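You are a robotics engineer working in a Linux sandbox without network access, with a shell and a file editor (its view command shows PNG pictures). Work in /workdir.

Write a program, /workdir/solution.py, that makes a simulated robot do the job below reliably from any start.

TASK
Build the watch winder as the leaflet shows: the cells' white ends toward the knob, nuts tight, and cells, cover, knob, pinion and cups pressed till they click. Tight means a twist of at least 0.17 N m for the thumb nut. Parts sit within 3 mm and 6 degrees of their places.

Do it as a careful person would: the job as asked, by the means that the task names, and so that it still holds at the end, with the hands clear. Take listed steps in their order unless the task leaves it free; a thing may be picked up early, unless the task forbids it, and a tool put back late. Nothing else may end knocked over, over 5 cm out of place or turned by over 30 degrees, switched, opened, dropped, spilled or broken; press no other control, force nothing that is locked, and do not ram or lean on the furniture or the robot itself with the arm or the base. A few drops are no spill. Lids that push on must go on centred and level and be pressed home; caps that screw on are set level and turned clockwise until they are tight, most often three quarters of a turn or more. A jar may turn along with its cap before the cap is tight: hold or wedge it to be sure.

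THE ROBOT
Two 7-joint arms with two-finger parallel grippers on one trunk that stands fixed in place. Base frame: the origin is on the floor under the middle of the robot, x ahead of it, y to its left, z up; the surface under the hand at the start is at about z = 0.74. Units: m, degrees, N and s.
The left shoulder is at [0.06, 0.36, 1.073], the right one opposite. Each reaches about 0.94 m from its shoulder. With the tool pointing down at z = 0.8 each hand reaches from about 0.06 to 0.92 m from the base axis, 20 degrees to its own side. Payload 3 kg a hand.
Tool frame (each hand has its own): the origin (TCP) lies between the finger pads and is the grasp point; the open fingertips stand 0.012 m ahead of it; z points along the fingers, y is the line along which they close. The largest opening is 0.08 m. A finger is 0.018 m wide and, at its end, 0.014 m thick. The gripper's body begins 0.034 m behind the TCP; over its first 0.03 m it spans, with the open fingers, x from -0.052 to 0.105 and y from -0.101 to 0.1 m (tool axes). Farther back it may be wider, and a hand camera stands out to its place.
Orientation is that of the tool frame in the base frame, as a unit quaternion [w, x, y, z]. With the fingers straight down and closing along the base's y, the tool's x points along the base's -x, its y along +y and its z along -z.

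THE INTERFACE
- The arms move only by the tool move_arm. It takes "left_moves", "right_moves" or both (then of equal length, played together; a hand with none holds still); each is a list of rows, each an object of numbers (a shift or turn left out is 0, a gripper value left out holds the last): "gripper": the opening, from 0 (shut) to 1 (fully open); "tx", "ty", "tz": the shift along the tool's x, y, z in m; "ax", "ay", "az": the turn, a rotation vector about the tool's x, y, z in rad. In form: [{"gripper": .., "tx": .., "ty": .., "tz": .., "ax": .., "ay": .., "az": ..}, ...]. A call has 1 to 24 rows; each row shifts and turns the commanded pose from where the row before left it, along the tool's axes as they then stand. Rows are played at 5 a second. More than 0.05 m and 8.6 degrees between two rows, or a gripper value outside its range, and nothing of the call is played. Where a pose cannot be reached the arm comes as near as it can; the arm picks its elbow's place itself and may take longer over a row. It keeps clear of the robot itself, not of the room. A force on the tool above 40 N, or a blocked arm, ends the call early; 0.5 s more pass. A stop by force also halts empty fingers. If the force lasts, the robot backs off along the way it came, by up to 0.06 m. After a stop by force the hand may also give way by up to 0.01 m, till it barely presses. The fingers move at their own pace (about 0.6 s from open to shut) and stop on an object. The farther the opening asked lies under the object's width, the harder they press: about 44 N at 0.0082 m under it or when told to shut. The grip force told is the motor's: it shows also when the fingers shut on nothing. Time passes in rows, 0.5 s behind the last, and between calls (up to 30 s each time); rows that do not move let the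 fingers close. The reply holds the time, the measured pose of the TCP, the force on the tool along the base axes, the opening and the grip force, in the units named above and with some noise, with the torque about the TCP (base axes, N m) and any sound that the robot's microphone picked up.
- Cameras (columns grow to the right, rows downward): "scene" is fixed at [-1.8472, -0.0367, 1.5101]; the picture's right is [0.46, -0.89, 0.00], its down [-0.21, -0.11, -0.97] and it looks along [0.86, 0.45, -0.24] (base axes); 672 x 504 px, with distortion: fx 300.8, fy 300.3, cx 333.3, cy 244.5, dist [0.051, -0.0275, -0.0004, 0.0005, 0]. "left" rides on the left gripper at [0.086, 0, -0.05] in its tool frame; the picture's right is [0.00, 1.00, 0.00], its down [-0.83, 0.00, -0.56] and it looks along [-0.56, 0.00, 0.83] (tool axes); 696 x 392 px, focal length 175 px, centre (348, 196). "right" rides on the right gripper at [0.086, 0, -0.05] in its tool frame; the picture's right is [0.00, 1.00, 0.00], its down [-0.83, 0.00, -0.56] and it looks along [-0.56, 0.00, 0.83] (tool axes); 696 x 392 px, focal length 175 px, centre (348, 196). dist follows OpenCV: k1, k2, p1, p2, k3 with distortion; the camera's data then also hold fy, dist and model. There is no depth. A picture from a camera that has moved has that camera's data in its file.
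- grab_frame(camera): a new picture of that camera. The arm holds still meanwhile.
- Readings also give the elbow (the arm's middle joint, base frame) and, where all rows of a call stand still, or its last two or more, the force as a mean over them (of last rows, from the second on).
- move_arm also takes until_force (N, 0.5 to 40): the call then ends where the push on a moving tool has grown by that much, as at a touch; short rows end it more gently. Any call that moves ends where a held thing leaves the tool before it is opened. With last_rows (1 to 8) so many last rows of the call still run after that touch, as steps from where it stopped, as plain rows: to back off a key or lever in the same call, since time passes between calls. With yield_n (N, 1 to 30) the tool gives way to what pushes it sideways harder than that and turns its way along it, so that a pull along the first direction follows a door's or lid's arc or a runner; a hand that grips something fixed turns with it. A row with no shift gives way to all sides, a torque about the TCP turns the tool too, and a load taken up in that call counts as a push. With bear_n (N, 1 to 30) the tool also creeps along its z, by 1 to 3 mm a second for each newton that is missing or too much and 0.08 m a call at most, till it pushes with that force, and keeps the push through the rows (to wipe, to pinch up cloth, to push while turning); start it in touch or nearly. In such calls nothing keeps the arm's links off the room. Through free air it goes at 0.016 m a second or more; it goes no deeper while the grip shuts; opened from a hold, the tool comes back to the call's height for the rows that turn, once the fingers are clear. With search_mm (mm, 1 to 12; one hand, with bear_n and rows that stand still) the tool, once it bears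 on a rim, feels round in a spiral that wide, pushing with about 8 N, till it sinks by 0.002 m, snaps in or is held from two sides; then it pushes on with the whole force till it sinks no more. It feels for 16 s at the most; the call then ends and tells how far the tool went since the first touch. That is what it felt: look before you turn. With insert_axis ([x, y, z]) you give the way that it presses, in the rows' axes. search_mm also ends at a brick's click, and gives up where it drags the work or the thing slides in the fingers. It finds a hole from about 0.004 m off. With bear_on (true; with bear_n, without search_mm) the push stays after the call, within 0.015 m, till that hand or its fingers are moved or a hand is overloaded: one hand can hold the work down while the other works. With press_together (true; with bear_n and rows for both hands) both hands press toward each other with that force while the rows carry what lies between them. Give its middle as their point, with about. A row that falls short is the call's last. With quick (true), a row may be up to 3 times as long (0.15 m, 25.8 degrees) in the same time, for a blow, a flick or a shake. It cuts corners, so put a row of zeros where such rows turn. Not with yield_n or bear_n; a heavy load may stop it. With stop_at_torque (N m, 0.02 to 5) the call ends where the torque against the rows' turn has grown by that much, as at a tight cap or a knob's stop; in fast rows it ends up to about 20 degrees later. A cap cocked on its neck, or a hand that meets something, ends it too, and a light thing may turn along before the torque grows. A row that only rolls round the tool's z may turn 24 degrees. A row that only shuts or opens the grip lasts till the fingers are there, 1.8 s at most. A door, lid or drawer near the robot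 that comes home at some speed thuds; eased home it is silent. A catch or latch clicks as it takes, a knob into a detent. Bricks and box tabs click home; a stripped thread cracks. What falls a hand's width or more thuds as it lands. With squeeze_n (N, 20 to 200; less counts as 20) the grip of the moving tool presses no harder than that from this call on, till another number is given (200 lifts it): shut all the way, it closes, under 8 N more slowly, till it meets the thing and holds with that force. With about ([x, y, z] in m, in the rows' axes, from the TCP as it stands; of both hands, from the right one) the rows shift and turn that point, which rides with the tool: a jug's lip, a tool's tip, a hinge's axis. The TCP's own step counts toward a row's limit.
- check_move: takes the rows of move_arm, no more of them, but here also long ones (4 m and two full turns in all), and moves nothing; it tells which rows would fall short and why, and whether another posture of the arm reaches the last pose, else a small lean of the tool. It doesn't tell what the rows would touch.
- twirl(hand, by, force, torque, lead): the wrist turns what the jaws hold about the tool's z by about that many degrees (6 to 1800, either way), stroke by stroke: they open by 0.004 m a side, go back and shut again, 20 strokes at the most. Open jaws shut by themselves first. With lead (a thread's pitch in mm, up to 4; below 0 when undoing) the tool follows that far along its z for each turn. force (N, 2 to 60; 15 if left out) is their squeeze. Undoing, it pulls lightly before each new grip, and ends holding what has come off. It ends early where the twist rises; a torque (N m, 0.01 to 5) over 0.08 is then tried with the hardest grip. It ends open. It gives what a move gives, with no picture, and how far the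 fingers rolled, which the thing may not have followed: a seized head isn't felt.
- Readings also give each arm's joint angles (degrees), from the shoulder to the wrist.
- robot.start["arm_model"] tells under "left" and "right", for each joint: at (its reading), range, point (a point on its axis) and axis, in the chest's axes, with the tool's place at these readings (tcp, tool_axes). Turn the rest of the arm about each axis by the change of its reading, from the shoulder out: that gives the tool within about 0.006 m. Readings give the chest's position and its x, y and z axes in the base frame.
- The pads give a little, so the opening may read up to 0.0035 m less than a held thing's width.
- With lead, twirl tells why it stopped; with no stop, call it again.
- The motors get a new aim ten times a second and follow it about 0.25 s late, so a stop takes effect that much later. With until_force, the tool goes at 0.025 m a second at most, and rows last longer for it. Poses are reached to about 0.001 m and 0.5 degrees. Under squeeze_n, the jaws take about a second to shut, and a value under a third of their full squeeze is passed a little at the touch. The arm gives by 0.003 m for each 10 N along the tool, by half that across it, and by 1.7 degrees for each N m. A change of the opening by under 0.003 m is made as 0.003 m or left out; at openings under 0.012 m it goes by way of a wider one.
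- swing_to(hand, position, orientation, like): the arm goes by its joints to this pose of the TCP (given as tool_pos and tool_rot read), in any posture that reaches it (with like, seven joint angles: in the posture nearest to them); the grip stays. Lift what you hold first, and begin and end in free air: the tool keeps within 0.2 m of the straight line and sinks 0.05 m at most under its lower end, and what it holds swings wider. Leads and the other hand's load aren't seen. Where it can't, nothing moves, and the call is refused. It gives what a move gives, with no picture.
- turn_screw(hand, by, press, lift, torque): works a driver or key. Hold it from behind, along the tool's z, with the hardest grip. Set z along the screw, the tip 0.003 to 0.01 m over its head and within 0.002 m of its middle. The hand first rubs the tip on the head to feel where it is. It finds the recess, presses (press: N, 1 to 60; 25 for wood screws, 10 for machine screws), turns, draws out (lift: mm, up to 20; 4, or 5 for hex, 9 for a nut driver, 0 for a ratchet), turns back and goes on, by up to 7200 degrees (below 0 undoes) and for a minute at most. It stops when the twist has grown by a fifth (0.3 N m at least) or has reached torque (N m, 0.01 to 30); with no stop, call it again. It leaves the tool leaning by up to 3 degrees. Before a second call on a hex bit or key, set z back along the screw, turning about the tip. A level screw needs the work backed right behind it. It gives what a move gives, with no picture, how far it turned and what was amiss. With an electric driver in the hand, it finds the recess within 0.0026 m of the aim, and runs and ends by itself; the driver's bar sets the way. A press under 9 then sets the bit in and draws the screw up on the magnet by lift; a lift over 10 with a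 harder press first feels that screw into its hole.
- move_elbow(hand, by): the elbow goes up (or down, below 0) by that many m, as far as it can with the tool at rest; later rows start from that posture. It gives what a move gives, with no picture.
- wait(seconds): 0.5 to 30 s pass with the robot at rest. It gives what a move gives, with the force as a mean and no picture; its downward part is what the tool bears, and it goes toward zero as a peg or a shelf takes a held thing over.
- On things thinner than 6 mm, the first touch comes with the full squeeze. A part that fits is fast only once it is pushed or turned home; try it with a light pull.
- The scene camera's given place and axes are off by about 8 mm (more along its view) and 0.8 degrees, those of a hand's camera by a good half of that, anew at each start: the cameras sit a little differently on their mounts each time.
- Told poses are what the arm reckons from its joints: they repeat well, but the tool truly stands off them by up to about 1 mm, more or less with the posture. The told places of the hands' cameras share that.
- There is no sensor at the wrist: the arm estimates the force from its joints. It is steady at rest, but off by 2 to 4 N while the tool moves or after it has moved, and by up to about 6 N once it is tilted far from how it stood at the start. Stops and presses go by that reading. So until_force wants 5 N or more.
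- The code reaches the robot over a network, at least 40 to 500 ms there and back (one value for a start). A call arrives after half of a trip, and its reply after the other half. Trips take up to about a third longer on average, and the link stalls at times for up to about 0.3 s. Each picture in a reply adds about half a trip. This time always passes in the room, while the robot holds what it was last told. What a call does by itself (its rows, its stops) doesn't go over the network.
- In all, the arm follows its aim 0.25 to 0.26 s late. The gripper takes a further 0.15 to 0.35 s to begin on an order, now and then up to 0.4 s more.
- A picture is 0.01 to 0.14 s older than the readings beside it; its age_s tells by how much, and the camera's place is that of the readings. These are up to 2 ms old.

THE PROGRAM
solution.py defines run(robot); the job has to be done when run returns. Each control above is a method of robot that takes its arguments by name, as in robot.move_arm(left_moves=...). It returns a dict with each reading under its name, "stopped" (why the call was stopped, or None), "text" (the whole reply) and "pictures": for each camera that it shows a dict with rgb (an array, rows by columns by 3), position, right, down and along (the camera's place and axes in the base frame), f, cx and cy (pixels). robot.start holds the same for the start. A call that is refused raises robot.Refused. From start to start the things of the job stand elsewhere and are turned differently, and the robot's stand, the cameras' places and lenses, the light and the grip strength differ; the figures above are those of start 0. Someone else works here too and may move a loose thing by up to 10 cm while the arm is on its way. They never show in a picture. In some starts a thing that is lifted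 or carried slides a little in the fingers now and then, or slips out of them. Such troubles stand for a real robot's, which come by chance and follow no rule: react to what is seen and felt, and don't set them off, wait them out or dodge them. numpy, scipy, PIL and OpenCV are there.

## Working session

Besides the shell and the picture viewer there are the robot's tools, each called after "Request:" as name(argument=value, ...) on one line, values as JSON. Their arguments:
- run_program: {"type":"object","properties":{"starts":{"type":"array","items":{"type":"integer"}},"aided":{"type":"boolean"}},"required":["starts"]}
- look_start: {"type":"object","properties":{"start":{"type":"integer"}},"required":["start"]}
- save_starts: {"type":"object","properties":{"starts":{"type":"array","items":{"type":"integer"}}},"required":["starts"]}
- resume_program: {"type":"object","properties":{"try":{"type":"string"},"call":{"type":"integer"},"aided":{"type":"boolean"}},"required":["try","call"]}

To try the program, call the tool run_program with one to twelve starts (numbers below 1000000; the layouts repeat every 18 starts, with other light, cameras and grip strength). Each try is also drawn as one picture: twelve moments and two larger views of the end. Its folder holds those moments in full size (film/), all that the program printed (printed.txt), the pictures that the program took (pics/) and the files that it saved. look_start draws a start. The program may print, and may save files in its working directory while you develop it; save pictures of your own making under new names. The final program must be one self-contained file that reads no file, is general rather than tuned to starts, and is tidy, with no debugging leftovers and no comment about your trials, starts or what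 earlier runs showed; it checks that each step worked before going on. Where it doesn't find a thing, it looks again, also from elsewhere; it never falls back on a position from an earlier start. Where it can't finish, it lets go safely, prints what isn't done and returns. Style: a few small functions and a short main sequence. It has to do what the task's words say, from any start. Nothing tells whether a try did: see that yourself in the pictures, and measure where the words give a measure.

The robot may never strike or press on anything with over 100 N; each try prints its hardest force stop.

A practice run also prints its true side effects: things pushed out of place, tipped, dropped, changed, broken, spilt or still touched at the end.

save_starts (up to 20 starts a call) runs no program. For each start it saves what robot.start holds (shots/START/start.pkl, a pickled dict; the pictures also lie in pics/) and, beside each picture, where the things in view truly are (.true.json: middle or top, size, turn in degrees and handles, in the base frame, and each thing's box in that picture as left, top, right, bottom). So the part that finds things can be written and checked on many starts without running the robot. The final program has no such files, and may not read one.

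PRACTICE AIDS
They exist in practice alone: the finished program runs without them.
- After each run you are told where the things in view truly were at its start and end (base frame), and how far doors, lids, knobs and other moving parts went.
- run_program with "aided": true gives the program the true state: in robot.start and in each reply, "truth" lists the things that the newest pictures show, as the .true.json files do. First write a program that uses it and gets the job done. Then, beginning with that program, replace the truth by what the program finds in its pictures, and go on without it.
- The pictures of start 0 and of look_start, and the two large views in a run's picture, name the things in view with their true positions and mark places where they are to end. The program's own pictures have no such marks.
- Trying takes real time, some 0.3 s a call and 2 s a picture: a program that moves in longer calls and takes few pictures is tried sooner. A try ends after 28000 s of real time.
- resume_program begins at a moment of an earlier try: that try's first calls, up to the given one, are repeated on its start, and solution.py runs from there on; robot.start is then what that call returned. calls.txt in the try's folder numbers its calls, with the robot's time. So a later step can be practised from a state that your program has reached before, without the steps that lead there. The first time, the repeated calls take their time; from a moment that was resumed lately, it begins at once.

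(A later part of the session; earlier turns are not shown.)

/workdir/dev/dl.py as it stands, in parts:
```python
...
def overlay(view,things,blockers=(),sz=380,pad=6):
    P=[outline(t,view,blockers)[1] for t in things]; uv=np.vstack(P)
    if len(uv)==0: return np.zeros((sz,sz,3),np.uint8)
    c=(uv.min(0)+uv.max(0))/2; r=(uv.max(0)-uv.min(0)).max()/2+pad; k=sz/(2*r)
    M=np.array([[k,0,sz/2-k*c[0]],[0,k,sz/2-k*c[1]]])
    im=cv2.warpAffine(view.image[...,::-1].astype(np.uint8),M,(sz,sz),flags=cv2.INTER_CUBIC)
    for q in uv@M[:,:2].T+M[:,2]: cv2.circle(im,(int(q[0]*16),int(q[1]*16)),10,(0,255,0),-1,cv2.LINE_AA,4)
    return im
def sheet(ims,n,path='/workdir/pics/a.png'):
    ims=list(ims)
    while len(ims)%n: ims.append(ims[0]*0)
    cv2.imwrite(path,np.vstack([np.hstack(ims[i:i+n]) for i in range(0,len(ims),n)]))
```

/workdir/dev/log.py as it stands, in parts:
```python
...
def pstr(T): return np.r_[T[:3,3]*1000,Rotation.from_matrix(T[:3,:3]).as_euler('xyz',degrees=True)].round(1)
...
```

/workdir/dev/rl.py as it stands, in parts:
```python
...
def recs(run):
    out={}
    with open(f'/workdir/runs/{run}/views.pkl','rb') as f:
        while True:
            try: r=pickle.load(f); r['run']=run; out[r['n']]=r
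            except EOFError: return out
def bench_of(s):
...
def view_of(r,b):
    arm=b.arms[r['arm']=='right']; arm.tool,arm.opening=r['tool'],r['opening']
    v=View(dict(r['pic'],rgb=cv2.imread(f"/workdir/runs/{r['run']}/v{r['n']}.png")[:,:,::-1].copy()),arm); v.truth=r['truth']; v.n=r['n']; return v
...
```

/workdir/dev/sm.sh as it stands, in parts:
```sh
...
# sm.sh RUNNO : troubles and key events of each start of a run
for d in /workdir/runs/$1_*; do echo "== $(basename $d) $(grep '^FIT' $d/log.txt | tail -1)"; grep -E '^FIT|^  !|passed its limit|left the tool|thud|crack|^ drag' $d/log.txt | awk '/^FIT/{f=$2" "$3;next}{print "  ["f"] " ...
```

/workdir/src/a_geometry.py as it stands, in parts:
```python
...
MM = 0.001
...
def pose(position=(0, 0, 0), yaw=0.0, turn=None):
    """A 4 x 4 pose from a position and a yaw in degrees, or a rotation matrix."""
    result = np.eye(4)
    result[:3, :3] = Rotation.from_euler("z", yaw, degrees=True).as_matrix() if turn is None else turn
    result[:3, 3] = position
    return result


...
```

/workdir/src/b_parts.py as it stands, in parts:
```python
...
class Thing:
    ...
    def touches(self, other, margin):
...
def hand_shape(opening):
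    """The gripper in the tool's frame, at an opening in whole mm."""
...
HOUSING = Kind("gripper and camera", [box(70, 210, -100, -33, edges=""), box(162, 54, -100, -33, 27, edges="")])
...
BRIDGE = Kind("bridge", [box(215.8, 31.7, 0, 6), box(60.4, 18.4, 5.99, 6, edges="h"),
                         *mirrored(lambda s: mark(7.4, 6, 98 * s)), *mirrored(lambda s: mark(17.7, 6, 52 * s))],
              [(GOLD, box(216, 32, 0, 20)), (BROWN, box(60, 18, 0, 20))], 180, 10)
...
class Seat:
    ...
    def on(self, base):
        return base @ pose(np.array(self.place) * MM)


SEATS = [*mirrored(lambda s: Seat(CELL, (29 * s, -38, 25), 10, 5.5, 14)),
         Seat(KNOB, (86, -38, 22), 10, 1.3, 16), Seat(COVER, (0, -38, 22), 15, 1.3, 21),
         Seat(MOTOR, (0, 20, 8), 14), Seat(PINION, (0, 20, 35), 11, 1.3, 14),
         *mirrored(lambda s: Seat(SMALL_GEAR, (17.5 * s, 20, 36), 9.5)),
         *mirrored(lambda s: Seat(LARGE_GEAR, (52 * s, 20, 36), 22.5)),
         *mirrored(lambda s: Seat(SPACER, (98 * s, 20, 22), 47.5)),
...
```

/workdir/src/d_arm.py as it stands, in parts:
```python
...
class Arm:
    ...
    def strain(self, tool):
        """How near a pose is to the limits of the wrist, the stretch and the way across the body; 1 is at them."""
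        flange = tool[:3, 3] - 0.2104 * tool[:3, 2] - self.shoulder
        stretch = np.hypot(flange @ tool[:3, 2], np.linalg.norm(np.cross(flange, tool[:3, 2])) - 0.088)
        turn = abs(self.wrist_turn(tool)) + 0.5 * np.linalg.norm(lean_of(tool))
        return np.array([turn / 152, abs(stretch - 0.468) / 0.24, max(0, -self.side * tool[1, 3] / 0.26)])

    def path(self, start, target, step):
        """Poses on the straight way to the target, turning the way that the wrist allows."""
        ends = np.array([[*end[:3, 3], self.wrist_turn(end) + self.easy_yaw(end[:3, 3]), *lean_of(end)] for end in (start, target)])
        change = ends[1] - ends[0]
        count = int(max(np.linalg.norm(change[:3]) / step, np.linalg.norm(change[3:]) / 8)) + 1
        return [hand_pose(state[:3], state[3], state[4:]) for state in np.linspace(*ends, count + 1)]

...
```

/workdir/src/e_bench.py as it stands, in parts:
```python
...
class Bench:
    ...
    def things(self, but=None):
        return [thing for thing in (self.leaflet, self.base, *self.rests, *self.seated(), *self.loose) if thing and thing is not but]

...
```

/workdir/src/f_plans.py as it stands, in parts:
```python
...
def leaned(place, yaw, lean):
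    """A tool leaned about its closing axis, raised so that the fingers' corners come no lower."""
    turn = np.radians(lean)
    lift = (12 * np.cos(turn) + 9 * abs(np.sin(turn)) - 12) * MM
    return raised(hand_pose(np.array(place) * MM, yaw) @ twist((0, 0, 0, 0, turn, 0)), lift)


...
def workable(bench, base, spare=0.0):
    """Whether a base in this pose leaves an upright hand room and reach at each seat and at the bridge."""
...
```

```bash
cd /workdir; awk '/^FIT 4/{p++} p==1' runs/025_start12/log.txt | sed -E 's/ j \[[^]]*\]//' | cut -c1-200 | head -32; cat dev/dl.py; grep -n SEATED runs/025_start12/log.txt
```

```text
FIT 4 motor call 237 clock 345 real 696
 approach motor right [826.7 -28.7 740.    0.    0.   69.1] lean 30 strain [0.7  0.95 0.  ]
    #238 346.4 l 3 [626.2 -74.8 889.5] yaw -84.9 lean 0.1 F [-1, -1, -1] w 0.0 g 25.2 
    #239 351.3 l 18 [ 353.3  549.4 1052.4] yaw -0.2 lean 0.1 F [0, 1, -1] w 0.0 g 24.9 
    #240 356.1 r 21 [826.1 -28.2 891.1] yaw 159.4 lean 29.8 F [-3, -4, 2] w 30.1 g 0.0 
    #241 look right
    #242 357.0 r 1 [826.6 -28.3 889.5] yaw 158.8 lean 30.3 F [-2, -1, 2] w 30.1 g 0.1 
    #243 358.1 r 2 [827.3 -29.  828.4] yaw 158.8 lean 30.1 F [-1, -4, 3] w 30.1 g 0.0 
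    #244 look right
  there True [826.5 -29.3 740.    0.    0.   68.9] agree 0.91 no truth
    #245 359.2 r 1 [827.1 -29.4 798.1] yaw 159.1 lean 29.7 F [0, -2, 1] w 30.1 g 0.1 
    #246 360.9 r 6{'until_force': 8} [826.3 -28.7 773. ] yaw 158.8 lean 30.0 F [-2, -3, 2] w 30.1 g 0.0 
    #247 361.7 r 1 [826.4 -28.9 773.3] yaw 158.8 lean 30.1 F [-2, -3, 2] w 30.1 g 0.0 
    #248 362.5 r 1 [826.9 -30.1 772.5] yaw 159.2 lean 30.1 F [-1, -3, 2] w 30.1 g 0.0 
    #249 363.2 r 1 [826.5 -28.7 773.6] yaw 158.8 lean 30.1 F [0, -4, 0] w 30.1 g 0.1 
    #250 364.0 r 1 [826.  -30.5 772.5] yaw 159.3 lean 29.7 F [-1, -3, 2] w 30.1 g 0.1 
    #251 364.8 r 1 [826.5 -29.1 772.4] yaw 158.7 lean 30.4 F [-3, -3, 1] w 30.1 g 0.0 
    #252 365.9 r 1{'squeeze_n': 200} [826.5 -29.  772.3] yaw 158.7 lean 30.4 F [-3, -2, 1] w 19.2 g 34.8 
    #253 367.1 r 3 [826.4 -28.9 792.6] yaw 158.6 lean 30.3 F [-1, -3, 1] w 19.2 g 34.7 
 set_down motor [ 780. -115.  740.    0.    0.   90.]
    #254 368.3 r 3 [826.8 -29.3 890.3] yaw 158.6 lean 30.3 F [-1, -4, -1] w 19.2 g 35.0 
    #255 369.4 r 3 [ 779.6 -113.6  890.4] yaw 179.8 lean 30.2 F [0, -2, 1] w 19.2 g 35.1 
    #256 look right
    #257 370.9 r 3 [ 779.9 -115.6  786.7] yaw 180.0 lean 29.7 F [-2, -3, 1] w 19.2 g 35.3 
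    #258 373.8 r 10{'until_force': 6} [ 780.1 -114.4  772.5] yaw -179.9 lean 30.1 F [-1, -2, 1] w 19.2 g 35.0 stopped in row 10 (right hand): TOUCH
  feel() h 0.2 off [0.  0.6] click False
    #259 375.0 r 1{'squeeze_n': 200} [ 780.1 -114.3  772.4] yaw -179.9 lean 30.1 F [-1, -2, 1] w 26.2 g 0.1 
    #260 376.4 r 4 [ 780.3 -114.5  802. ] yaw -179.9 lean 30.1 F [-1, -4, 2] w 26.2 g 0.1 
 approach motor right [ 780. -115.  740.    0.    0.   90.] lean 0 strain [0.17 0.88 0.  ]
    #261 377.6 r 3 [ 780.3 -114.7  890.3] yaw -179.9 lean 30.1 F [-1, -4, 2] w 26.2 g 0.0 
    #262 380.5 r 12 [ 780.6 -115.1  890.5] yaw 89.8 lean 0.2 F [0, -3, 2] w 34.3 g 0.0 
    #263 look right
import glob,pickle,types,json,time,os
import numpy as np
np.set_printoptions(precision=2,suppress=True,linewidth=220)
SRC=''.join(open(f).read() for f in sorted(glob.glob('/workdir/src/*.py')))
exec(compile(SRC,'SRC','exec'),globals())
class FakeArm:
    def __init__(s,name): s.name=name; s.mount=np.eye(4)
def mkview(pic,arm):
    arm.tool=pose(pic['tool_pos'],turn=pic['tool_R']); arm.opening=pic['grip']; v=View(pic,arm); v.pic=pic; return v
def loadset(run):
    arms={h:FakeArm(h) for h in ('left','right')}; V={}
    for f in sorted(glob.glob(f'/workdir/runs/{run}/v_*.pkl')):
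        n=os.path.basename(f)[2:-4]; V[n]=mkview(pickle.load(open(f,'rb')),arms[n.split('_')[0]])
    truth={}
    for v in V.values():
        for t in v.pic['truth']: truth[(t['name'],tuple(t['centre']))]=t
    return arms,V,list(truth.values())
RUNS=[os.path.basename(p) for p in sorted(glob.glob('/workdir/runs/00[67]_*'))]
def mstr(m): return np.r_[m[:3,3]*1000,Rotation.from_matrix(m[:3,:3]).as_rotvec(degrees=True)]
def pstr(T): return np.r_[T[:3,3]*1000,Rotation.from_matrix(T[:3,:3]).as_euler('xyz',degrees=True)]
def overlay(view,things,blockers=(),sz=380,pad=6):
    P=[outline(t,view,blockers)[1] for t in things]; uv=np.vstack(P)
    if len(uv)==0: return np.zeros((sz,sz,3),np.uint8)
    c=(uv.min(0)+uv.max(0))/2; r=(uv.max(0)-uv.min(0)).max()/2+pad; k=sz/(2*r)
    M=np.array([[k,0,sz/2-k*c[0]],[0,k,sz/2-k*c[1]]])
    im=cv2.warpAffine(view.image[...,::-1].astype(np.uint8),M,(sz,sz),flags=cv2.INTER_CUBIC)
    for q in uv@M[:,:2].T+M[:,2]: cv2.circle(im,(int(q[0]*16),int(q[1]*16)),10,(0,255,0),-1,cv2.LINE_AA,4)
    return im
def sheet(ims,n,path='/workdir/pics/a.png'):
    ims=list(ims)
    while len(ims)%n: ims.append(ims[0]*0)
    cv2.imwrite(path,np.vstack([np.hstack(ims[i:i+n]) for i in range(0,len(ims),n)]))
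109:  SEATED cell click False agree 0.03 [-0.1  0.  -0.6 -0.  -0.2  0. ] true [-1.3 -7.9 -6. ] h 20 dyaw -0 tilt 56
192:  SEATED cell click False agree 0.38 [-0.   0.  -0.8  0.1 -0.   3.1] true [-0.4  2.7 -6. ] h 20 dyaw -1 tilt 44
240:  SEATED knob click False agree 0.94 [ 0.9 -0.3 -0.1 -0.1  1.1 -0. ] no truth
293:  SEATED cover click False agree 0.23 [ 0.3  0.  -0.1 -0.1  0.2 -0.1] no truth
```

```bash
cd /workdir; head -112 runs/025_start12/log.txt | sed -E 's/ j \[[^]]*\]//' | cut -c1-260 | grep -v '^    #[0-9]* look' | awk '/^FIT/{p=1} p||!/^    #/' | tail -48; cat > dev/v.py <<'E'
from rl import *
run=sys.argv[1]; ns=list(map(int,sys.argv[2:])); ims=[cv2.imread(f'/workdir/runs/{run}/v{n}.png') for n in ns]
sheet(ims,2)
E
cd dev; python3 v.py 025_start12 274 280; ls ../runs/025_start12/*.png | head -50 | xargs -n1 basename | tr '\n' ' '
```

```text
 stock [663.5 -72.3 740.    0.    0.  -85. ] 19 of 19 bridge[494. -95.] cover[579. 287.] cup[ 591. -286.] cup[ 523. -389.] large gear[796. 405.] large gear[851. 223.] gold watch[ 488. -256.] silver watch[ 692. -319.] cell[705. 207.] cell[641. 155.] motor[827. 
FIT 0 cell call 56 clock 90 real 183
 approach cell left [704.5 207.  740.    0.    0.  173.8] lean 0 strain [0.84 0.49 0.  ]
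    #57 110.5 r 14 [ 349.2 -550.7 1049.2] yaw 0.1 lean 0.1 F [-4, -2, 2] w 80.1 g 0.0 
    #58 116.7 l 24 [704.8 209.5 888.9] yaw 174.2 lean 0.4 F [-1, -2, 0] w 23.8 g 0.1 
    #60 117.6 l 1 [704.6 206.9 890. ] yaw 174.6 lean 0.3 F [-1, -1, 1] w 23.8 g 0.1 
    #61 118.9 l 3 [705.5 206.8 808. ] yaw 174.6 lean 0.3 F [0, 1, 0] w 23.8 g 0.0 
  there True [703.8 207.  740.    0.    0.  174.3] agree 0.91 true [-1.2 -0.1  0. ] h 14 dyaw 1 tilt 0
    #63 120.1 l 1 [703.3 206.7 771.2] yaw 174.6 lean 0.2 F [-1, 0, -1] w 23.8 g 0.1 
    #64 121.4 l 4{'until_force': 8} [703.1 207.  753.1] yaw 174.2 lean 0.3 F [-1, 0, 0] w 23.8 g 0.0 
    #65 122.2 l 1 [704.7 206.5 753.8] yaw 174.2 lean 0.2 F [-2, 0, -1] w 23.8 g 0.1 
    #66 123.1 l 1 [703.8 207.3 752.7] yaw 174.7 lean 0.4 F [-1, 0, 1] w 23.8 g 0.1 
    #67 123.9 l 1 [703.4 207.1 752.5] yaw 174.2 lean 0.1 F [0, 0, 1] w 23.8 g 0.1 
    #68 124.6 l 1 [703.6 207.  753.4] yaw 174.2 lean 0.2 F [-1, 0, 0] w 23.8 g 0.1 
    #69 126.0 l 1{'squeeze_n': 200} [703.6 207.  753.2] yaw 174.2 lean 0.2 F [-1, 0, 0] w 12.9 g 35.6 
    #70 127.2 l 3 [703.8 207.3 773.2] yaw 174.2 lean 0.1 F [-1, 0, -1] w 12.9 g 34.7 
    #71 129.1 l 3 [704.6 206.1 889.2] yaw 174.2 lean 0.1 F [0, 2, -1] w 12.9 g 35.3 
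    #72 132.4 l 13 [ 629.1 -104.6  889. ] yaw -85.0 lean 0.1 F [0, 0, -1] w 12.9 g 34.9 
  base moved 0.9 [664.3 -72.1 -84.9] agree 0.97 true [-0.2 -0.3  0. ] h 70 dyaw 180 tilt 0
    #74 133.8 l 3 [ 629.3 -104.1  801.4] yaw -85.0 lean 0.0 F [0, 0, 0] w 12.9 g 35.6 
  hold agree 0.64 [ 3.2 -0.3 -1.9] [0.4 1.4 0.1] true [-0.9 -0.2 -0.2] h 14 dyaw -0 tilt 0
  base moved 1.2 [664.2 -73.3 -84.9] agree 0.83 true [-1.3 -0.1  0. ] h 70 dyaw 180 tilt 0
    #76 134.9 l 1 [ 628.7 -106.7  790.9] yaw -84.6 lean 0.2 F [-2, 1, -1] w 12.9 g 34.9 
    #77 135.6 l 1 [ 629.4 -105.7  790.4] yaw -85.1 lean 0.1 F [-2, 0, -1] w 12.9 g 35.1 
    #78 136.4 l 1 [ 628.9 -104.8  791.5] yaw -85.1 lean 0.1 F [-2, 0, -1] w 12.9 g 34.9 
    #79 137.2 l 1 [ 628.5 -106.4  791.3] yaw -85.1 lean 0.1 F [-2, 1, -1] w 12.9 g 34.9 
    #80 137.9 l 1 [ 629.6 -106.1  791.3] yaw -84.7 lean 0.4 F [-1, 1, -1] w 12.9 g 34.7 
    #81 140.3 l 9{'until_force': 6} [ 628.5 -105.9  775.5] yaw -84.7 lean 0.6 F [1, -1, 2] w 12.9 g 35.1 
  feel() h -2.7 off [-0.5 -0.1] click False
    #82 143.7 l 14{'bear_n': 28} [ 629.8 -106.2  774.4] yaw -84.7 lean 0.5 F [-8, 6, 27] w 12.9 g 35.4 
  bear(28, 14) h -3.8 off [ 0.8 -0.4] click False
    #83 145.8 l 1{'squeeze_n': 200} [ 629.8 -106.   774.5] yaw -84.7 lean 0.3 F [0, 0, 0] w 19.9 g 0.1 
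    #84 147.1 l 4 [ 627.9 -106.2  789.4] yaw -84.8 lean 0.2 F [-1, 0, -2] w 19.9 g 0.0 
    #85 148.1 l 1{'squeeze_n': 200} [ 628.2 -106.2  788.6] yaw -84.8 lean 0.2 F [0, 0, -1] w 0.0 g 27.4 
    #86 148.9 l 1 [ 628.8 -104.9  803.1] yaw -84.8 lean 0.2 F [-1, 0, -1] w 0.0 g 27.0 
    #87 149.6 l 1 [ 629.9 -105.6  803.2] yaw -85.2 lean 0.3 F [0, 1, -1] w 0.0 g 27.2 
    #88 150.4 l 1 [ 629.  -106.6  803.3] yaw -84.8 lean 0.4 F [0, 1, -2] w 0.0 g 26.9 
    #89 151.2 l 1 [ 628.5 -105.8  802.7] yaw -84.8 lean 0.2 F [-1, 0, -1] w 0.0 g 27.3 
    #90 151.9 l 1 [ 629.3 -105.4  802.6] yaw -85.2 lean 0.4 F [0, 0, -2] w 0.0 g 27.2 
    #91 154.1 l 8{'until_force': 6} [ 629.3 -105.8  788.3] yaw -84.8 lean 0.3 F [1, 0, 1] w 0.0 g 26.9 
  feel() h -2.7 off [ 0.3 -0. ] click False
    #92 158.7 l 20{'bear_n': 30} [ 634.2 -105.5  788.3] yaw -84.7 lean 0.7 F [2, 8, 31] w 0.0 g 27.6 
  bear(30, 20) h -2.7 off [5.2 0.3] click False
    #93 160.0 l 4 [ 628.9 -105.7  799.1] yaw -84.8 lean 0.4 F [-1, 1, -2] w 0.0 g 27.8 
  SEATED cell click False agree 0.03 [-0.1  0.  -0.6 -0.  -0.2  0. ] true [-1.3 -7.9 -6. ] h 20 dyaw -0 tilt 56
FIT 1 cell call 94 clock 160 real 282
 approach cell left [639.7 155.  740.    0.    0.   90.1] lean 0 strain [0.17 0.29 0.  ]
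    #95 161.4 l 3 [ 629.3 -105.5  890.9] yaw -84.8 lean 0.4 F [-1, 0, -1] w 0.0 g 27.8 
film.png v100.png v112.png v12.png v120.png v122.png v125.png v137.png v139.png v14.png v159.png v16.png v162.png v165.png v177.png v179.png v18.png v196.png v20.png v200.png v203.png v215.png v217.png v22.png v237.png v24.png v241.png v244.png v256.png v26.png v263.png v266.png v278.png v280.png v289.png v29.png v296.png v299.png v3.png v31.png v311.png v313.png v321.png v328.png v33.png v331.png v343.png v345.png v35.png v356.png [ WARN:0@1.939] global loadsave.cpp:275 findDecoder imread_('/workdir/runs/025_start12/v274.png'): can't open/read file: check file path/integrity
Traceback (most recent call last):
  File "/workdir/dev/v.py", line 3, in <module>
    sheet(ims,2)
    ~~~~~^^^^^^^
  File "/workdir/dev/dl.py", line 32, in sheet
    cv2.imwrite(path,np.vstack([np.hstack(ims[i:i+n]) for i in range(0,len(ims),n)]))
                                ~~~~~~~~~^^^^^^^^^^^^
ValueError: all the input arrays must have same number of dimensions, but the array at index 0 has 1 dimension(s) and the array at index 1 has 3 dimension(s)
```

```bash
cd /workdir/dev; grep -n 'look' ../runs/025_start12/log.txt | head -28 | awk '{printf "%s ",$2}'; cat > o1.py <<'E'
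from rl import *
ims=[]
for d in sorted(glob.glob('/workdir/runs/025_*')):
    run=os.path.basename(d); R=recs(run); n0=int(open(d+'/states.txt').readline().split(',')[0][1:])
    first=[r for r in R.values() if r['state']['things'] and any(t[0]=='base' for t in r['state']['things'])]
    r=first[1]; b=bench_of(r['state']); v=view_of(r,b)
    ims.append(overlay(v,[b.base],sz=330))
sheet(ims,4)
E
python3 o1.py
```

```text
#3 #5 #7 #9 #12 #14 #16 #18 #20 #22 #24 #26 #29 #31 #33 #35 #37 #39 #41 #43 #45 #48 #50 #52 #54 #56 #59 #62 
```

View /workdir/pics/a.png

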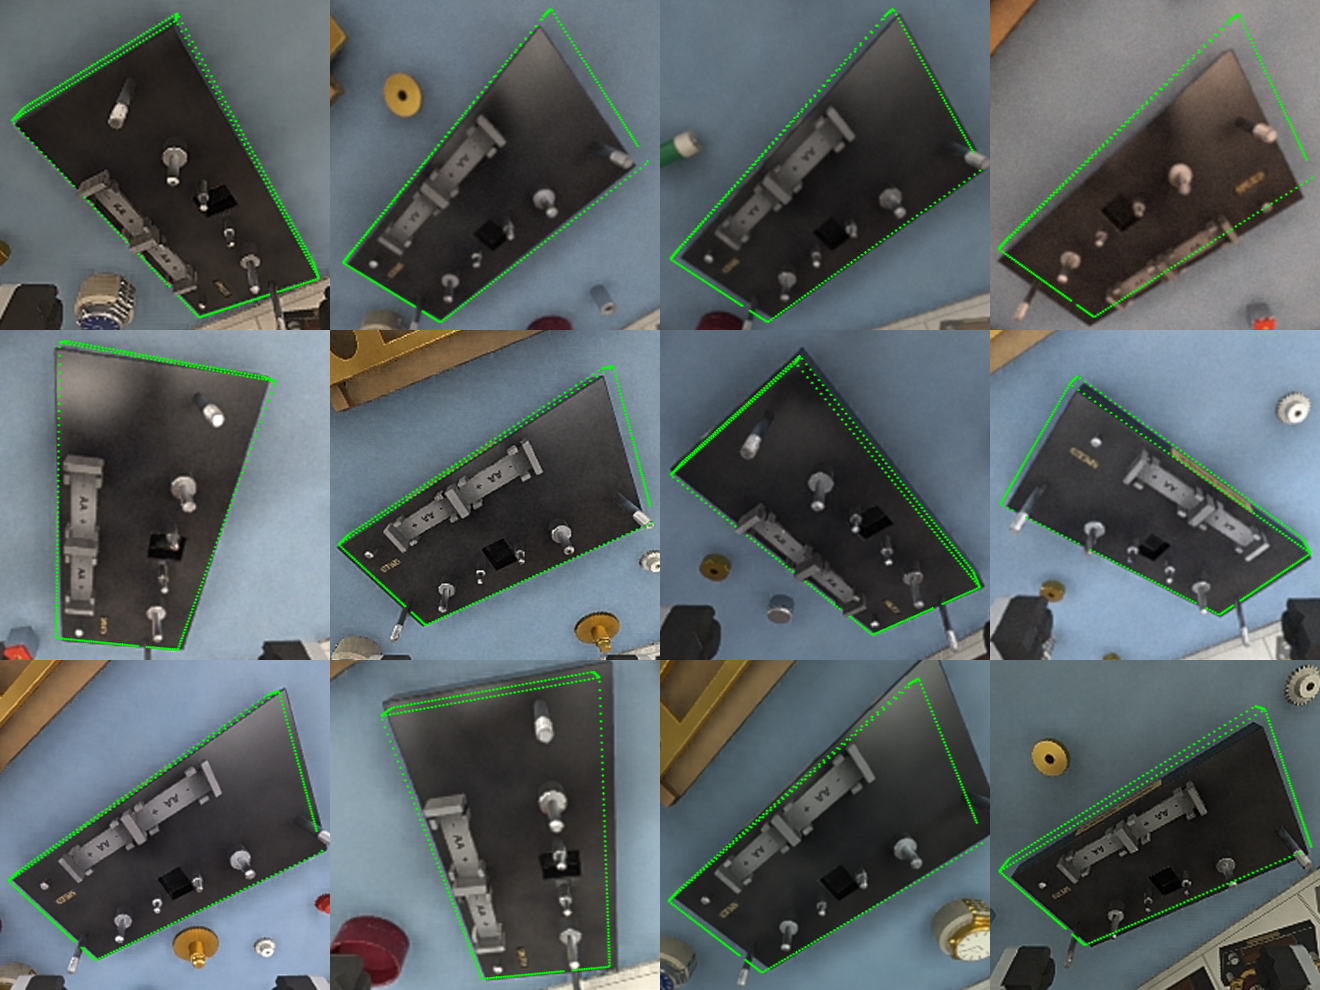

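```bash
cd /workdir; f() { sed -E 's/ j \[[^]]*\]//; s/head pan[^|]*\|//; s/stops so far[^|]*//' | cut -c1-${1:-190}; }; echo ---10; awk '/^FIT 3 cover call 258/{p=1} p' runs/025_start10/log.txt | grep -E "^ ? ?[a-zA-Z!]|squeeze" | f | head; echo ---8; awk '/^FIT 7/{p=1} p' runs/025_start8/log.txt | grep -E "^ ? ?[a-zA-Z!]|squeeze|thud" | f | head -40; echo ---0;  awk '/^FIT 12/{p=1} p' runs/025_start0/log.txt | grep -E "^ ? ?[a-zA-Z!]|squeeze|thud" | f | head -50
```

```text
---10
FIT 3 cover call 258 clock 496 real 868
 stock [ 524.  -130.3  740.     0.     0.   -90. ] 16 of 16 bridge[ 357. -199.] cover[672. 291.] cup[ 700. -185.] cup[ 664. -382.] large gear[358. 240.] large gear[563.  89.] gold watch[ 544
 approach cover left [671.9 290.6 740.    0.    0.  122.7] lean 0 strain [0.04 0.29 0.  ]
  there True [672.3 290.2 740.    0.    0.  122.9] agree 0.94 true [ 0.9 -0.2  0. ] h 21 dyaw 0 tilt 0
    #300 579.2 l 1{'squeeze_n': 200} [672.8 290.6 759.7] yaw -56.9 lean 0.3 F [1, 2, 0] w 27.3 g 41.1 
  !fit: the left arm did not get where it was sent
 set_down cover [675. 290. 740.   0.   0. 120.]
  feel() h 0.4 off [ 0.8 -0.6] click True
    #312 602.0 l 1{'squeeze_n': 200} [675.6 289.6 760.1] yaw -59.8 lean 0.2 F [0, 0, 0] w 34.3 g 0.0 
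---8
FIT 7 small gear call 313 clock 463 real 930
 approach small gear left [730.2 408.9 740.    0.    0.    0. ] lean 0 strain [0.03 0.52 0.  ]
  there False [729.4 374.7 740.    0.    0.    0. ] agree 0.95 true [ 0.6 -8.7  0. ] h 13 dyaw 0 tilt 0
 approach small gear left [729.4 374.7 740.    0.    0.    0. ] lean 0 strain [0.01 0.51 0.  ]
  there False [730.  331.2 740.    0.    0.    0. ] agree 0.89 true [ 0.  -0.2  0. ] h 13 dyaw 0 tilt 0
 approach small gear left [730.  331.2 740.    0.    0.    0. ] lean 0 strain [0.02 0.52 0.  ]
  there True [729.9 331.4 740.    0.    0.    0. ] agree 0.83 true [ 0.1 -0.4  0. ] h 13 dyaw 0 tilt 0
    #335 483.7 l 1{'squeeze_n': 200} [729.3 331.5 758.7] yaw -44.7 lean 0.2 F [1, -1, 1] w 10.9 g 30.7 
    #338 487.7 l 12 [678.7 171.2 891.1] yaw -62.7 lean 0.0 F [1, 2, 1] w 0.0 g 23.8 heard: thud | | stopped in row 5 (left hand): the held thing left the tool; the commanded pose is now the 
  !fit: the small gear slipped out of the fingers
FIT 7 small gear call 338 clock 488 real 970
 stock [ 566.8 -129.5  740.     0.     0.   -94.6] 12 of 12 bridge[444. -99.] cup[ 522. -528.] cup[ 495. -426.] large gear[520. 264.] large gear[577.  93.] gold watch[705. -81.] silver watch
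 approach small gear left [699.3 222.2 740.    0.    0.    0. ] lean 0 strain [0.02 0.45 0.  ]
  there True [700.9 219.3 740.    0.    0.    0. ] agree 0.45 true [-3.9  1.7 -6. ] h 27 dyaw 0 tilt 112
    #381 554.7 l 1{'squeeze_n': 200} [700.6 219.3 757.8] yaw -59.6 lean 0.2 F [1, -1, 0] w 18.3 g 30.4 
    #382 556.0 l 1{'squeeze_n': 200} [700.6 219.3 757.8] yaw -59.6 lean 0.2 F [1, -1, 0] w 25.3 g 0.0 
  !fit: the fingers did not close on the small gear
FIT 7 small gear call 383 clock 557 real 1089
 stock [ 566.8 -129.7  740.     0.     0.   -94.6] 12 of 12 bridge[444. -99.] cup[ 522. -528.] cup[ 495. -426.] large gear[577.  91.] large gear[520. 264.] gold watch[705. -82.] silver watch
 approach small gear left [702.1 222.8 740.    0.    0.    0. ] lean 0 strain [0.02 0.46 0.  ]
  there True [702.  219.1 740.    0.    0.    0. ] agree 0.54 true [-4.   2.9 -6. ] h 27 dyaw 0 tilt 112
    #427 628.8 l 1{'squeeze_n': 200} [702.7 219.7 758.1] yaw -59.7 lean 0.5 F [2, -1, 0] w 18.3 g 30.8 
    #428 630.0 l 1{'squeeze_n': 200} [702.7 219.7 758.1] yaw -59.7 lean 0.5 F [2, 0, -1] w 25.3 g 0.2 
  !fit: the fingers did not close on the small gear
FIT 7 small gear call 429 clock 631 real 1203
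 stock [ 566.9 -129.6  740.     0.     0.   -94.7] 12 of 12 bridge[444. -99.] cup[ 522. -528.] cup[ 495. -427.] large gear[520. 265.] large gear[576.  92.] gold watch[705. -82.] silver watch
 approach small gear left [699.  222.6 740.    0.    0.    0. ] lean 0 strain [0.02 0.45 0.  ]
  there True [703.7 219.8 740.    0.    0.    0. ] agree 0.54 true [-3.7  3.2 -6. ] h 27 dyaw 0 tilt 112
    #473 703.0 l 1{'squeeze_n': 200} [703.6 220.5 758.6] yaw -60.0 lean 0.3 F [0, -1, 0] w 18.1 g 30.8 
    #474 704.5 l 1{'squeeze_n': 200} [702.8 220.3 758.5] yaw -60.0 lean 0.3 F [-1, -1, 0] w 25.2 g 0.0 
  !fit: the fingers did not close on the small gear
FIT 7 small gear call 475 clock 706 real 1319
 stock [ 566.9 -129.8  740.     0.     0.   -94.7] 12 of 12 bridge[444. -99.] cup[ 522. -528.] cup[ 495. -427.] large gear[520. 264.] large gear[577.  92.] gold watch[705. -82.] silver watch
 approach small gear left [700.2 222.2 740.    0.    0.    0. ] lean 0 strain [0.02 0.45 0.  ]
  there True [703.9 220.4 740.    0.    0.    0. ] agree 0.44 true [-4.9  2.6 -6. ] h 27 dyaw 0 tilt 112
    #519 771.9 l 1{'squeeze_n': 200} [704. 221. 758.] yaw -60.0 lean 0.3 F [2, -1, 0] w 18.1 g 30.4 
    #520 773.4 l 1{'squeeze_n': 200} [704. 221. 758.] yaw -60.0 lean 0.3 F [1, -1, 0] w 25.0 g 0.0 
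  !fit: the fingers did not close on the small gear
---0
FIT 12 bridge call 477 clock 626 real 1261
 approach cup right [ 586.2 -224.3  740.     0.     0.     0. ] lean 0 strain [0.   0.01 0.  ]
  there True [ 580.8 -225.2  740.     0.     0.     0. ] agree 0.72 true [-11.8  -1.8   0. ] h 27 dyaw 0 tilt 0
    #492 644.8 r 1{'squeeze_n': 200} [ 580.8 -225.8  764. ] yaw 60.1 lean 0.2 F [-1, 1, 1] w 0.0 g 30.9 
    #493 646.3 r 1{'squeeze_n': 200} [ 580.8 -225.8  764. ] yaw 60.1 lean 0.2 F [-1, 1, 0] w 6.0 g 0.1 
  !fit: the fingers did not close on the cup
FIT 12 bridge call 494 clock 648 real 1292
 approach thumb nut right [ 691.8 -258.6  740.     0.     0.     0. ] lean 0 strain [0.04 0.39 0.  ]
  there True [ 691.9 -258.4  740.     0.     0.     0. ] agree 0.89 true [0.1 0.4 0. ] h 13 dyaw 0 tilt 0
    #508 659.6 r 1{'squeeze_n': 200} [ 691.4 -258.5  753.3] yaw 60.0 lean 0.3 F [2, 1, -1] w 22.4 g 44.7 
 set_down thumb nut [ 675. -190.  740.    0.    0.    0.]
  feel() h 0.0 off [0.5 0.2] click False
    #515 668.8 r 1{'squeeze_n': 200} [ 675.3 -190.1  753.2] yaw 59.9 lean 0.3 F [0, 1, -1] w 29.6 g 0.0 
 approach thumb nut right [ 675. -190.  740.    0.    0.    0.] lean 0 strain [0.   0.39 0.  ]
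  there True [ 676.3 -189.1  740.     0.     0.     0. ] agree 0.93 true [-0.3  0.1  0. ] h 13 dyaw 0 tilt 0
    #530 682.2 r 1{'squeeze_n': 200} [ 676.5 -189.   753.8] yaw 59.7 lean 0.2 F [-1, 0, -1] w 22.4 g 44.4 
 set_down thumb nut [ 600. -190.  740.    0.    0.    0.]
  feel() h 0.0 off [0.5 1.1] click False
    #537 691.5 r 1{'squeeze_n': 200} [ 600.1 -189.   753.7] yaw 60.2 lean 0.1 F [-1, 1, -2] w 29.6 g 0.0 
 approach thumb nut right [ 600. -190.  740.    0.    0.    0.] lean 0 strain [0.02 0.09 0.  ]
  there True [ 599.8 -189.9  740.     0.     0.     0. ] agree 0.92 true [ 0.2 -0.1  0. ] h 13 dyaw 0 tilt 0
    #552 704.9 r 1{'squeeze_n': 200} [ 599.8 -189.5  753.7] yaw 60.1 lean 0.4 F [-1, 0, 0] w 22.4 g 44.0 
 set_down thumb nut [ 675. -190.  740.    0.    0.    0.]
  feel() h -0.3 off [-0.2 -0. ] click False
    #559 714.0 r 1{'squeeze_n': 200} [ 675.  -189.3  753.6] yaw 60.4 lean 0.1 F [0, 0, -1] w 29.6 g 0.1 
 approach thumb nut right [ 675. -190.  740.    0.    0.    0.] lean 0 strain [0.   0.39 0.  ]
  there True [ 675.  -190.6  740.     0.     0.     0. ] agree 0.92 true [-0.   0.6  0. ] h 13 dyaw 0 tilt 0
    #574 727.7 r 1{'squeeze_n': 200} [ 675.1 -190.5  754.1] yaw 59.9 lean 0.4 F [0, 2, -2] w 22.4 g 43.9 
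 set_down thumb nut [ 600. -190.  740.    0.    0.    0.]
  feel() h 0.1 off [ 0.5 -0.5] click False
    #581 736.7 r 1{'squeeze_n': 200} [ 600.5 -190.4  754.2] yaw 60.3 lean 0.3 F [1, 1, -2] w 29.6 g 0.0 
 approach thumb nut right [ 600. -190.  740.    0.    0.    0.] lean 0 strain [0.02 0.09 0.  ]
  there True [ 601.2 -190.1  740.     0.     0.     0. ] agree 0.93 true [-0.2  0.1  0. ] h 13 dyaw 0 tilt 0
    #596 750.5 r 1{'squeeze_n': 200} [ 601.8 -189.2  754.1] yaw 60.1 lean 0.4 F [0, 1, -1] w 22.4 g 44.2 
 set_down thumb nut [ 675. -190.  740.    0.    0.    0.]
  feel() h 0.1 off [ 0.4 -0.7] click False
    #603 759.2 r 1{'squeeze_n': 200} [ 675.9 -189.7  754.2] yaw 60.1 lean 0.3 F [0, 0, -1] w 29.6 g 0.1 
 approach thumb nut right [ 675. -190.  740.    0.    0.    0.] lean 0 strain [0.   0.39 0.  ]
  there True [ 675.7 -190.6  740.     0.     0.     0. ] agree 0.85 true [-0.7 -0.4  0. ] h 13 dyaw 0 tilt 0
    #618 772.7 r 1{'squeeze_n': 200} [ 676.1 -190.3  754.2] yaw 60.2 lean 0.2 F [0, 2, -3] w 22.4 g 43.8 
 set_down thumb nut [ 600. -190.  740.    0.    0.    0.]
  feel() h -0.2 off [0.5 0.7] click False
    #625 781.8 r 1{'squeeze_n': 200} [ 600.7 -188.9  754. ] yaw 59.6 lean 0.3 F [0, 0, 1] w 29.6 g 0.1 
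 approach thumb nut right [ 600. -190.  740.    0.    0.    0.] lean 0 strain [0.02 0.09 0.  ]
  there True [ 600.6 -189.   740.     0.     0.     0. ] agree 0.93 true [-0.6 -1.   0. ] h 13 dyaw 0 tilt 0
    #640 795.3 r 1{'squeeze_n': 200} [ 600.7 -189.   753.2] yaw 59.7 lean 0.3 F [0, 2, -2] w 22.4 g 44.4 
 set_down thumb nut [ 675. -190.  740.    0.    0.    0.]
  feel() h -0.2 off [-0.3 -0.1] click False
    #647 804.5 r 1{'squeeze_n': 200} [ 674.7 -190.2  753. ] yaw 60.1 lean 0.2 F [0, 0, 1] w 29.6 g 0.1 
 approach thumb nut right [ 675. -190.  740.    0.    0.    0.] lean 0 strain [0.   0.39 0.  ]
```

```bash
cd /workdir/dev; cat > o2.py <<'E'
from rl import *
for l in open('/workdir/runs/025_start0/states.txt'):
    n,s=eval(l)
    if n==494: break
b=bench_of(s); br=[t for t in b.loose if t.kind is BRIDGE][0]; print(pstr(br.pose),pstr(b.base.pose))
for yaw in (0,180):
  for arm in b.arms:
    tool=br.pose@leaned((0,0,BRIDGE.grip),yaw,0)
    hand=[Thing(k,tool) for k in (hand_shape(42),HOUSING)]
    print(yaw,arm.name,arm.strain(tool),[(t.kind.name) for t in b.things(but=br) if any(p.touches(t,3*MM) for p in hand)], [(t,round(arm.strain(SEATS[12].on(b.base.pose)@pose(yaw=t)@leaned((0,0,10),yaw,0)).max(),2)) for t in (0,180)])
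print(workable(b,b.base.pose))
E
python3 o2.py; grep -E '^ ? ?[a-zA-Z!]' ../runs/025_start0/log.txt | head -12 | cut -c1-200
```

```text
[523.25 -36.86 754.     0.     0.    91.29] [686.95 -52.05 740.     0.     0.   -33.27]
0 left [1.16 0.26 0.14] ['base'] [(0, np.float64(0.82)), (180, np.float64(0.9))]
0 right [0.07 0.08 0.  ] ['base'] [(0, np.float64(0.69)), (180, np.float64(0.68))]
180 left [0.02 0.26 0.14] ['base'] [(0, np.float64(0.9)), (180, np.float64(0.82))]
180 right [1.11 0.08 0.  ] ['base'] [(0, np.float64(0.68)), (180, np.float64(0.69))]
True
 stock [738.1 -92.9 740.    0.    0.   -4.2] 4 of 19 bridge[528. -30.] cover[501. 378.] cup[ 590. -224.] cup[ 638. -457.]
 mount left [-1.1 -4.  -6.3 -0.1  0.  -0.3]
 mount right [-1.2 -2.1 -5.   0.   0.3 -0.2]
 stock [733.3 -91.5 740.    0.    0.   -3.4] 19 of 19 bridge[523. -37.] cover[495. 376.] cup[ 586. -224.] cup[ 635. -456.] large gear[615. 145.] large gear[862. 376.] gold watch[ 724. -333.] silver wa
 drag [733.3 -91.5 740.    0.    0.   -3.4] [683.3 -51.5 740.    0.    0.  -33.4]
  base moved 0.2 [733.5 -91.6  -3.2] agree 0.99 true [ 0.5 -0.4  0. ] h 70 dyaw 0 tilt 0
  base moved 0.4 [733.9 -91.6  -3.3] agree 0.91 true [ 0.1 -0.4  0. ] h 70 dyaw 0 tilt 0
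  feel(0,) h -0.9 off [-0.1  0.1] click False
  base moved 2.3 [685.  -51.5 -33.2] agree 1.00 true [ 0.3 -0.4  0. ] h 70 dyaw 0 tilt 0
FIT 0 cell call 82 clock 150 real 324
 approach cell left [735.  134.3 740.    0.    0.   -6.7] lean 0 strain [0.37 0.69 0.  ]
  there True [735.6 134.5 740.    0.    0.   -7. ] agree 0.84 true [-0.5 -0.5  0. ] h 14 dyaw -0 tilt 0
```

```bash
cd /workdir; for s in 8 10 11 14; do echo == $s; grep -E '^FIT|hold agree|  feel|  bear|SEATED' runs/025_start$s/log.txt | awk '/^FIT/{printf "\n%s %s:",$2,$3;next}/hold/{printf "%s |",$0;next}/feel|bear/{match($0,/h [-0-9.]+/);printf " %s%s",substr($1,1,1),substr($0,RSTART+1,RLENGTH-1);next}{match($0,/true.*/);printf " => %s",substr($0,RSTART+5,RLENGTH)}' | sed 's/hold agree//; s/  */ /g' | cut -c1-200; echo; done
```

```text
== 8

0 cell: 0.76 [-0.4 -0.1 -2.1] [ 0. -2.4 0.6] true [ 0.9 -0.3 -0.3] h 15 dyaw 0 tilt 1 | f 4.7 b -1.6 => [-0.1 -0.7 0. ] h 14 dyaw 0 tilt 0
1 cell: 0.73 [ 3.2 -0.5 -1.6] [ 0.5 1.1 -0.2] true [-0.7 -0.8 0. ] h 14 dyaw -0 tilt 0 | f 5.6 b -0.5 => [ 0.2 -0. 0. ] h 14 dyaw -0 tilt 0
2 knob: 0.81 [-0.2 0.2 -0.1] [-0. -0.1 -0. ] true [-0.7 -0.9 0.2] h 16 dyaw 0 tilt 0 | f 8.6 b 1.2 b 0.9 f 1.5 b 0.1 => [-1.1 0. 0. ] h 16 dyaw 0 tilt 0
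3 cover: 0.76 [-0.3 0.4 -0.4] [-0.1 -0.3 -0. ] true [ 0.5 0.1 -0.2] h 21 dyaw -0 tilt 0 | f 14.0 b 0.9 b -1.4 => [-0.5 0.6 0. ] h 21 dyaw -0 tilt 0
4 motor:
4 motor: 0.37 [0.2 0. 0.5] [ 2.3 0.4 -0.4] true [-2.1 0.3 -0.1] h 39 dyaw -0 tilt 1 | f 13.6 b -0.4 => [-0.9 0.7 0. ] h 38 dyaw -0 tilt 0
5 pinion: 0.64 [-0.1 0.3 -0.9] [-0.5 1.4 -0. ] true [0.3 0.5 1.1] h 14 dyaw 0 tilt 0 | f 9.6 b 0.7 b -1.2 => [ 0.2 -0.3 0. ] h 14 dyaw 0 tilt 0
6 small: 0.84 [ 1.5 -0.3 -0.9] [-0.6 0.7 0. ] true [-0.7 -0.6 -0.8] h 13 dyaw 0 tilt 0 | f 9.8 b 0.1 => [ 1.5 -1.6 0. ] h 13 dyaw 0 tilt 0
7 small:
7 small:
7 small:
7 small:
7 small:

== 10

0 cell: 0.56 [ 1.8 -0.2 -1.1] [-0.7 1.4 -0.3] true [-1. 0. -0.1] h 14 dyaw -0 tilt 1 | f 6.1 b -1.1 => [-1. 0. 0.] h 15 dyaw -0 tilt 1
1 cell: f 0.2 0.67 [ 0.3 0.7 -0.6] [0.4 0.6 0.4] true [ 0.1 -0.2 -1. ] h 16 dyaw -0 tilt 100 | f 7.3 f 4.2 b -0.4 => [-1.6 0.5 -1. ] h 16 dyaw 1 tilt 99
2 knob: 0.73 [-0.5 0.4 -0.2] [-0.7 -1.2 0. ] no truth | f 1.4 b 0.1 => 
3 cover: f -0.2
3 cover:
3 cover:
3 cover: f 0.4

== 11

0 cell: 0.63 [ 2.1 0. -1.5] [0.9 1.5 0.1] true [ 0.1 0.3 -0.9] h 15 dyaw -0 tilt 2 | f 4.4 b -1.6 => [ 0.5 -0.6 0. ] h 15 dyaw 0 tilt 2
1 cell: f -0.9 0.58 [ 1.4 0. -1.6] [ 0.6 0.9 -0.7] true [ 0. 0.6 -0.8] h 16 dyaw 0 tilt 101 | f 5.4 b -1.0 => [ 0.5 0.1 -1. ] h 16 dyaw 0 tilt 102
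2 knob: 0.75 [-1. 0.2 -0.1] [-1. 0. -0.] true [ 0.4 -0.1 -0.1] h 16 dyaw 0 tilt 1 | f 9.4 b 1.3 b 1.0 f 1.4 b 0.2 => [-0.4 0.5 0. ] h 16 dyaw 0 tilt 0
3 cover: 0.84 [0.2 0.3 0.3] [-0.9 0.8 0.1] true [ 0.4 -0.1 -0. ] h 22 dyaw -0 tilt 0 | f 13.6 b 1.3 b -0.1 => [-0.6 0.6 0. ] h 21 dyaw -1 tilt 0
4 motor: 0.52 [-0.8 -0. -2. ] [-0. -4.9 0. ] true [-1.5 -0.6 1.3] h 38 dyaw 0 tilt 0 | f 13.1 b -0.8 => [-0.4 -0.3 0. ] h 38 dyaw -0 tilt 0
5 pinion: 0.49 [-0.2 0.1 0.2] [-0.6 2.6 0. ] true [ 0.1 -0.2 0.5] h 14 dyaw 0 tilt 0 | f 8.9 b 1.6 b -1.0 => [-0.4 -0.4 0. ] h 14 dyaw 0 tilt 0
6 small: 0.61 [ 0.2 0.2 -0.6] [0.2 1. 0. ] true [-0.2 -0. -0.6] h 13 dyaw 0 tilt 1 | f -0.1 => [-0. 0.1 0. ] h 13 dyaw 0 tilt 0
7 small: 0.50 [ 0.6 0.4 -0.4] [ 1.9 1.4 -0. ] true [-0.1 0.5 -0.1] h 13 dyaw 0 tilt 0 | f -0.2 => [ 0.1 -0.7 0. ] h 13 dyaw 0 tilt 0
8 large: 0.51 [-0.3 0.5 -0.7] [-0.3 -1.3 -0. ] true [-0.2 0.5 -0.2] h 33 dyaw 0 tilt 0 | f -0.1 => [ 0.2 -0.8 0. ] h 32 dyaw 0 tilt 0
9 large: 0.54 [ 1.4 -0.4 -0.4] [0.4 1.3 0. ] true [-0.4 0.4 -0.5] h 32 dyaw 0 tilt 0 | f -0.2 => [ 0.4 -0.7 0. ] h 32 dyaw 0 tilt 0
10 spacer: f -0.1 0.91 [-0. -0.2 -0.8] [-0. -0.7 -0. ] true [-0.3 -0.4 0.4] h 29 dyaw 0 tilt 0 | f -0.1 => [ 0.7 -0.2 0. ] h 29 dyaw 0 tilt 0
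11 spacer: 0.54 [-1.1 0.1 1.7] [ 0.8 3.2 -0. ] true [ 0.1 -0.1 -0.6] h 30 dyaw 0 tilt 0 | f -0.2 => [-0.4 -0.4 0. ] h 29 dyaw 0 tilt 0
12 bridge: 0.61 [ 0.3 -0.2 0.3] [-0.5 0.8 -0.2] true [-0.5 -0. -1.7] h 8 dyaw -0 tilt 0 | f -0.1 => [-1.1 -0.4 0. ] h 6 dyaw 1 tilt 0
13 thumb:
13 thumb: 0.92 [-1.3 -0.2 0.1] [ 0.7 -1.7 0. ] true [ 0.1 0.5 -0.4] h 13 dyaw 0 tilt 0 | f 6.0 => [-0.5 -0.2 0. ] h 13 dyaw 0 tilt 0
14 thumb: 0.94 [-0.9 -0.5 1.1] [ 0.6 -0.5 0. ] true [ 0.4 0.5 -1.3] h 13 dyaw 0 tilt 0 | f 6.9 => [0.8 0.3 0. ] h 13 dyaw 0 tilt 0
15 cup: f -0.0
15 cup: f 0.1
15 cup: 0.54 [ 0.2 0.6 -0.9] [-1.1 -1.3 -0. ] true [ 0.7 0.9 -0.4] h 27 dyaw 0 tilt 0 | f -0.1
15 cup:
15 cup: f 0.0

== 14

0 cell: 0.83 [ 2.1 -0.2 -2.3] [ 0.4 0.8 -0.3] true [ 0.3 -0.9 0.3] h 14 dyaw 0 tilt 0 | f 6.1 b 0.1 => [-0.7 -0.6 0. ] h 15 dyaw -1 tilt 1
1 cell: f -0.1 0.91 [ 2.2 0. -1.5] [ 0.5 1.2 -0.6] true [-0.3 -1.1 -1. ] h 16 dyaw 0 tilt 82 | f 5.5 b 0.1 => [ 0.8 -1.4 -1. ] h 16 dyaw 1 tilt 82
2 knob: 0.79 [-0.1 0.3 -0.4] [-0.3 0.6 -0. ] no truth | f 8.8 b 1.4 b 1.1 f 1.5 b 0.0 => 
3 cover: 0.88 [-0.6 0. -0.1] [-0.5 -0.5 0.1] true [-0.1 0.8 -0.4] h 21 dyaw -0 tilt 0 | f 13.7 b 0.9 b -0.4 => [-0.4 1.2 0. ] h 21 dyaw -0 tilt 0
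4 motor: 0.94 [0.8 0. 2. ] [-0.1 3. 0. ] true [-0.7 0.8 -4.3] h 39 dyaw -0 tilt 1 | f 3.9 b 3.6 b 3.3 f 3.1
4 motor: 0.76 [-0.5 -0. -2.3] [-0.3 -8.3 0.1] true [-1.5 0.6 -0. ] h 38 dyaw -0 tilt 0 | f 0.3 => [-0.3 0.5 0. ] h 38 dyaw 1 tilt 0
5 pinion:
5 pinion: 0.77 [-0. 0.3 0.5] [-0.6 0.7 -0. ] true [-1. 0.6 -0.4] h 14 dyaw 0 tilt 0 | f 10.7 b 4.0 b 0.9 => [-1.1 -1.1 0. ] h 14 dyaw 0 tilt 0
6 small: 0.81 [ 1. -0.6 -0.5] [ 1.1 -1.5 -0. ] true [-1.4 -0.3 -0.3] h 13 dyaw 0 tilt 0 | f 9.3 b -0.2 => [-0.4 -1.3 0. ] h 13 dyaw 0 tilt 0
7 small: f 0.1 0.90 [ 0.5 0.1 -0.3] [ 0. 0.4 -0. ] true [-1.3 0.8 -0.1] h 13 dyaw 0 tilt 0 | f 1.9 b 1.8 => [-0.9 0.1 0. ] h 13 dyaw 0 tilt 0
8 large: f 2.6 0.71 [ 0.6 0.6 -1.1] [ 0.1 0.6 -0. ] true [-0.2 -0.4 0. ] h 32 dyaw 0 tilt 0 | f 22.4 b 0.2 => [-1.3 0.2 0. ] h 32 dyaw 0 tilt 0
9 large: f -0.1
9 large: 0.65 [ 1.2 0.1 -0.4] [0.1 1.2 0. ] true [-0.4 0.1 0.4] h 32 dyaw 0 tilt 0 | f 21.3 b -0.4 => [-2.6 -0.1 0. ] h 32 dyaw 0 tilt 0
10 spacer: f -0.2 0.94 [-0.4 0.2 -0.6] [-0.2 -0.4 0. ] true [-0.3 0.2 0.2] h 29 dyaw 0 tilt 0 | f -0.1 => [0.7 0.1 0. ] h 29 dyaw 0 tilt 0
11 spacer:
11 spacer:
11 spacer:
11 spacer:
11 spacer:
```

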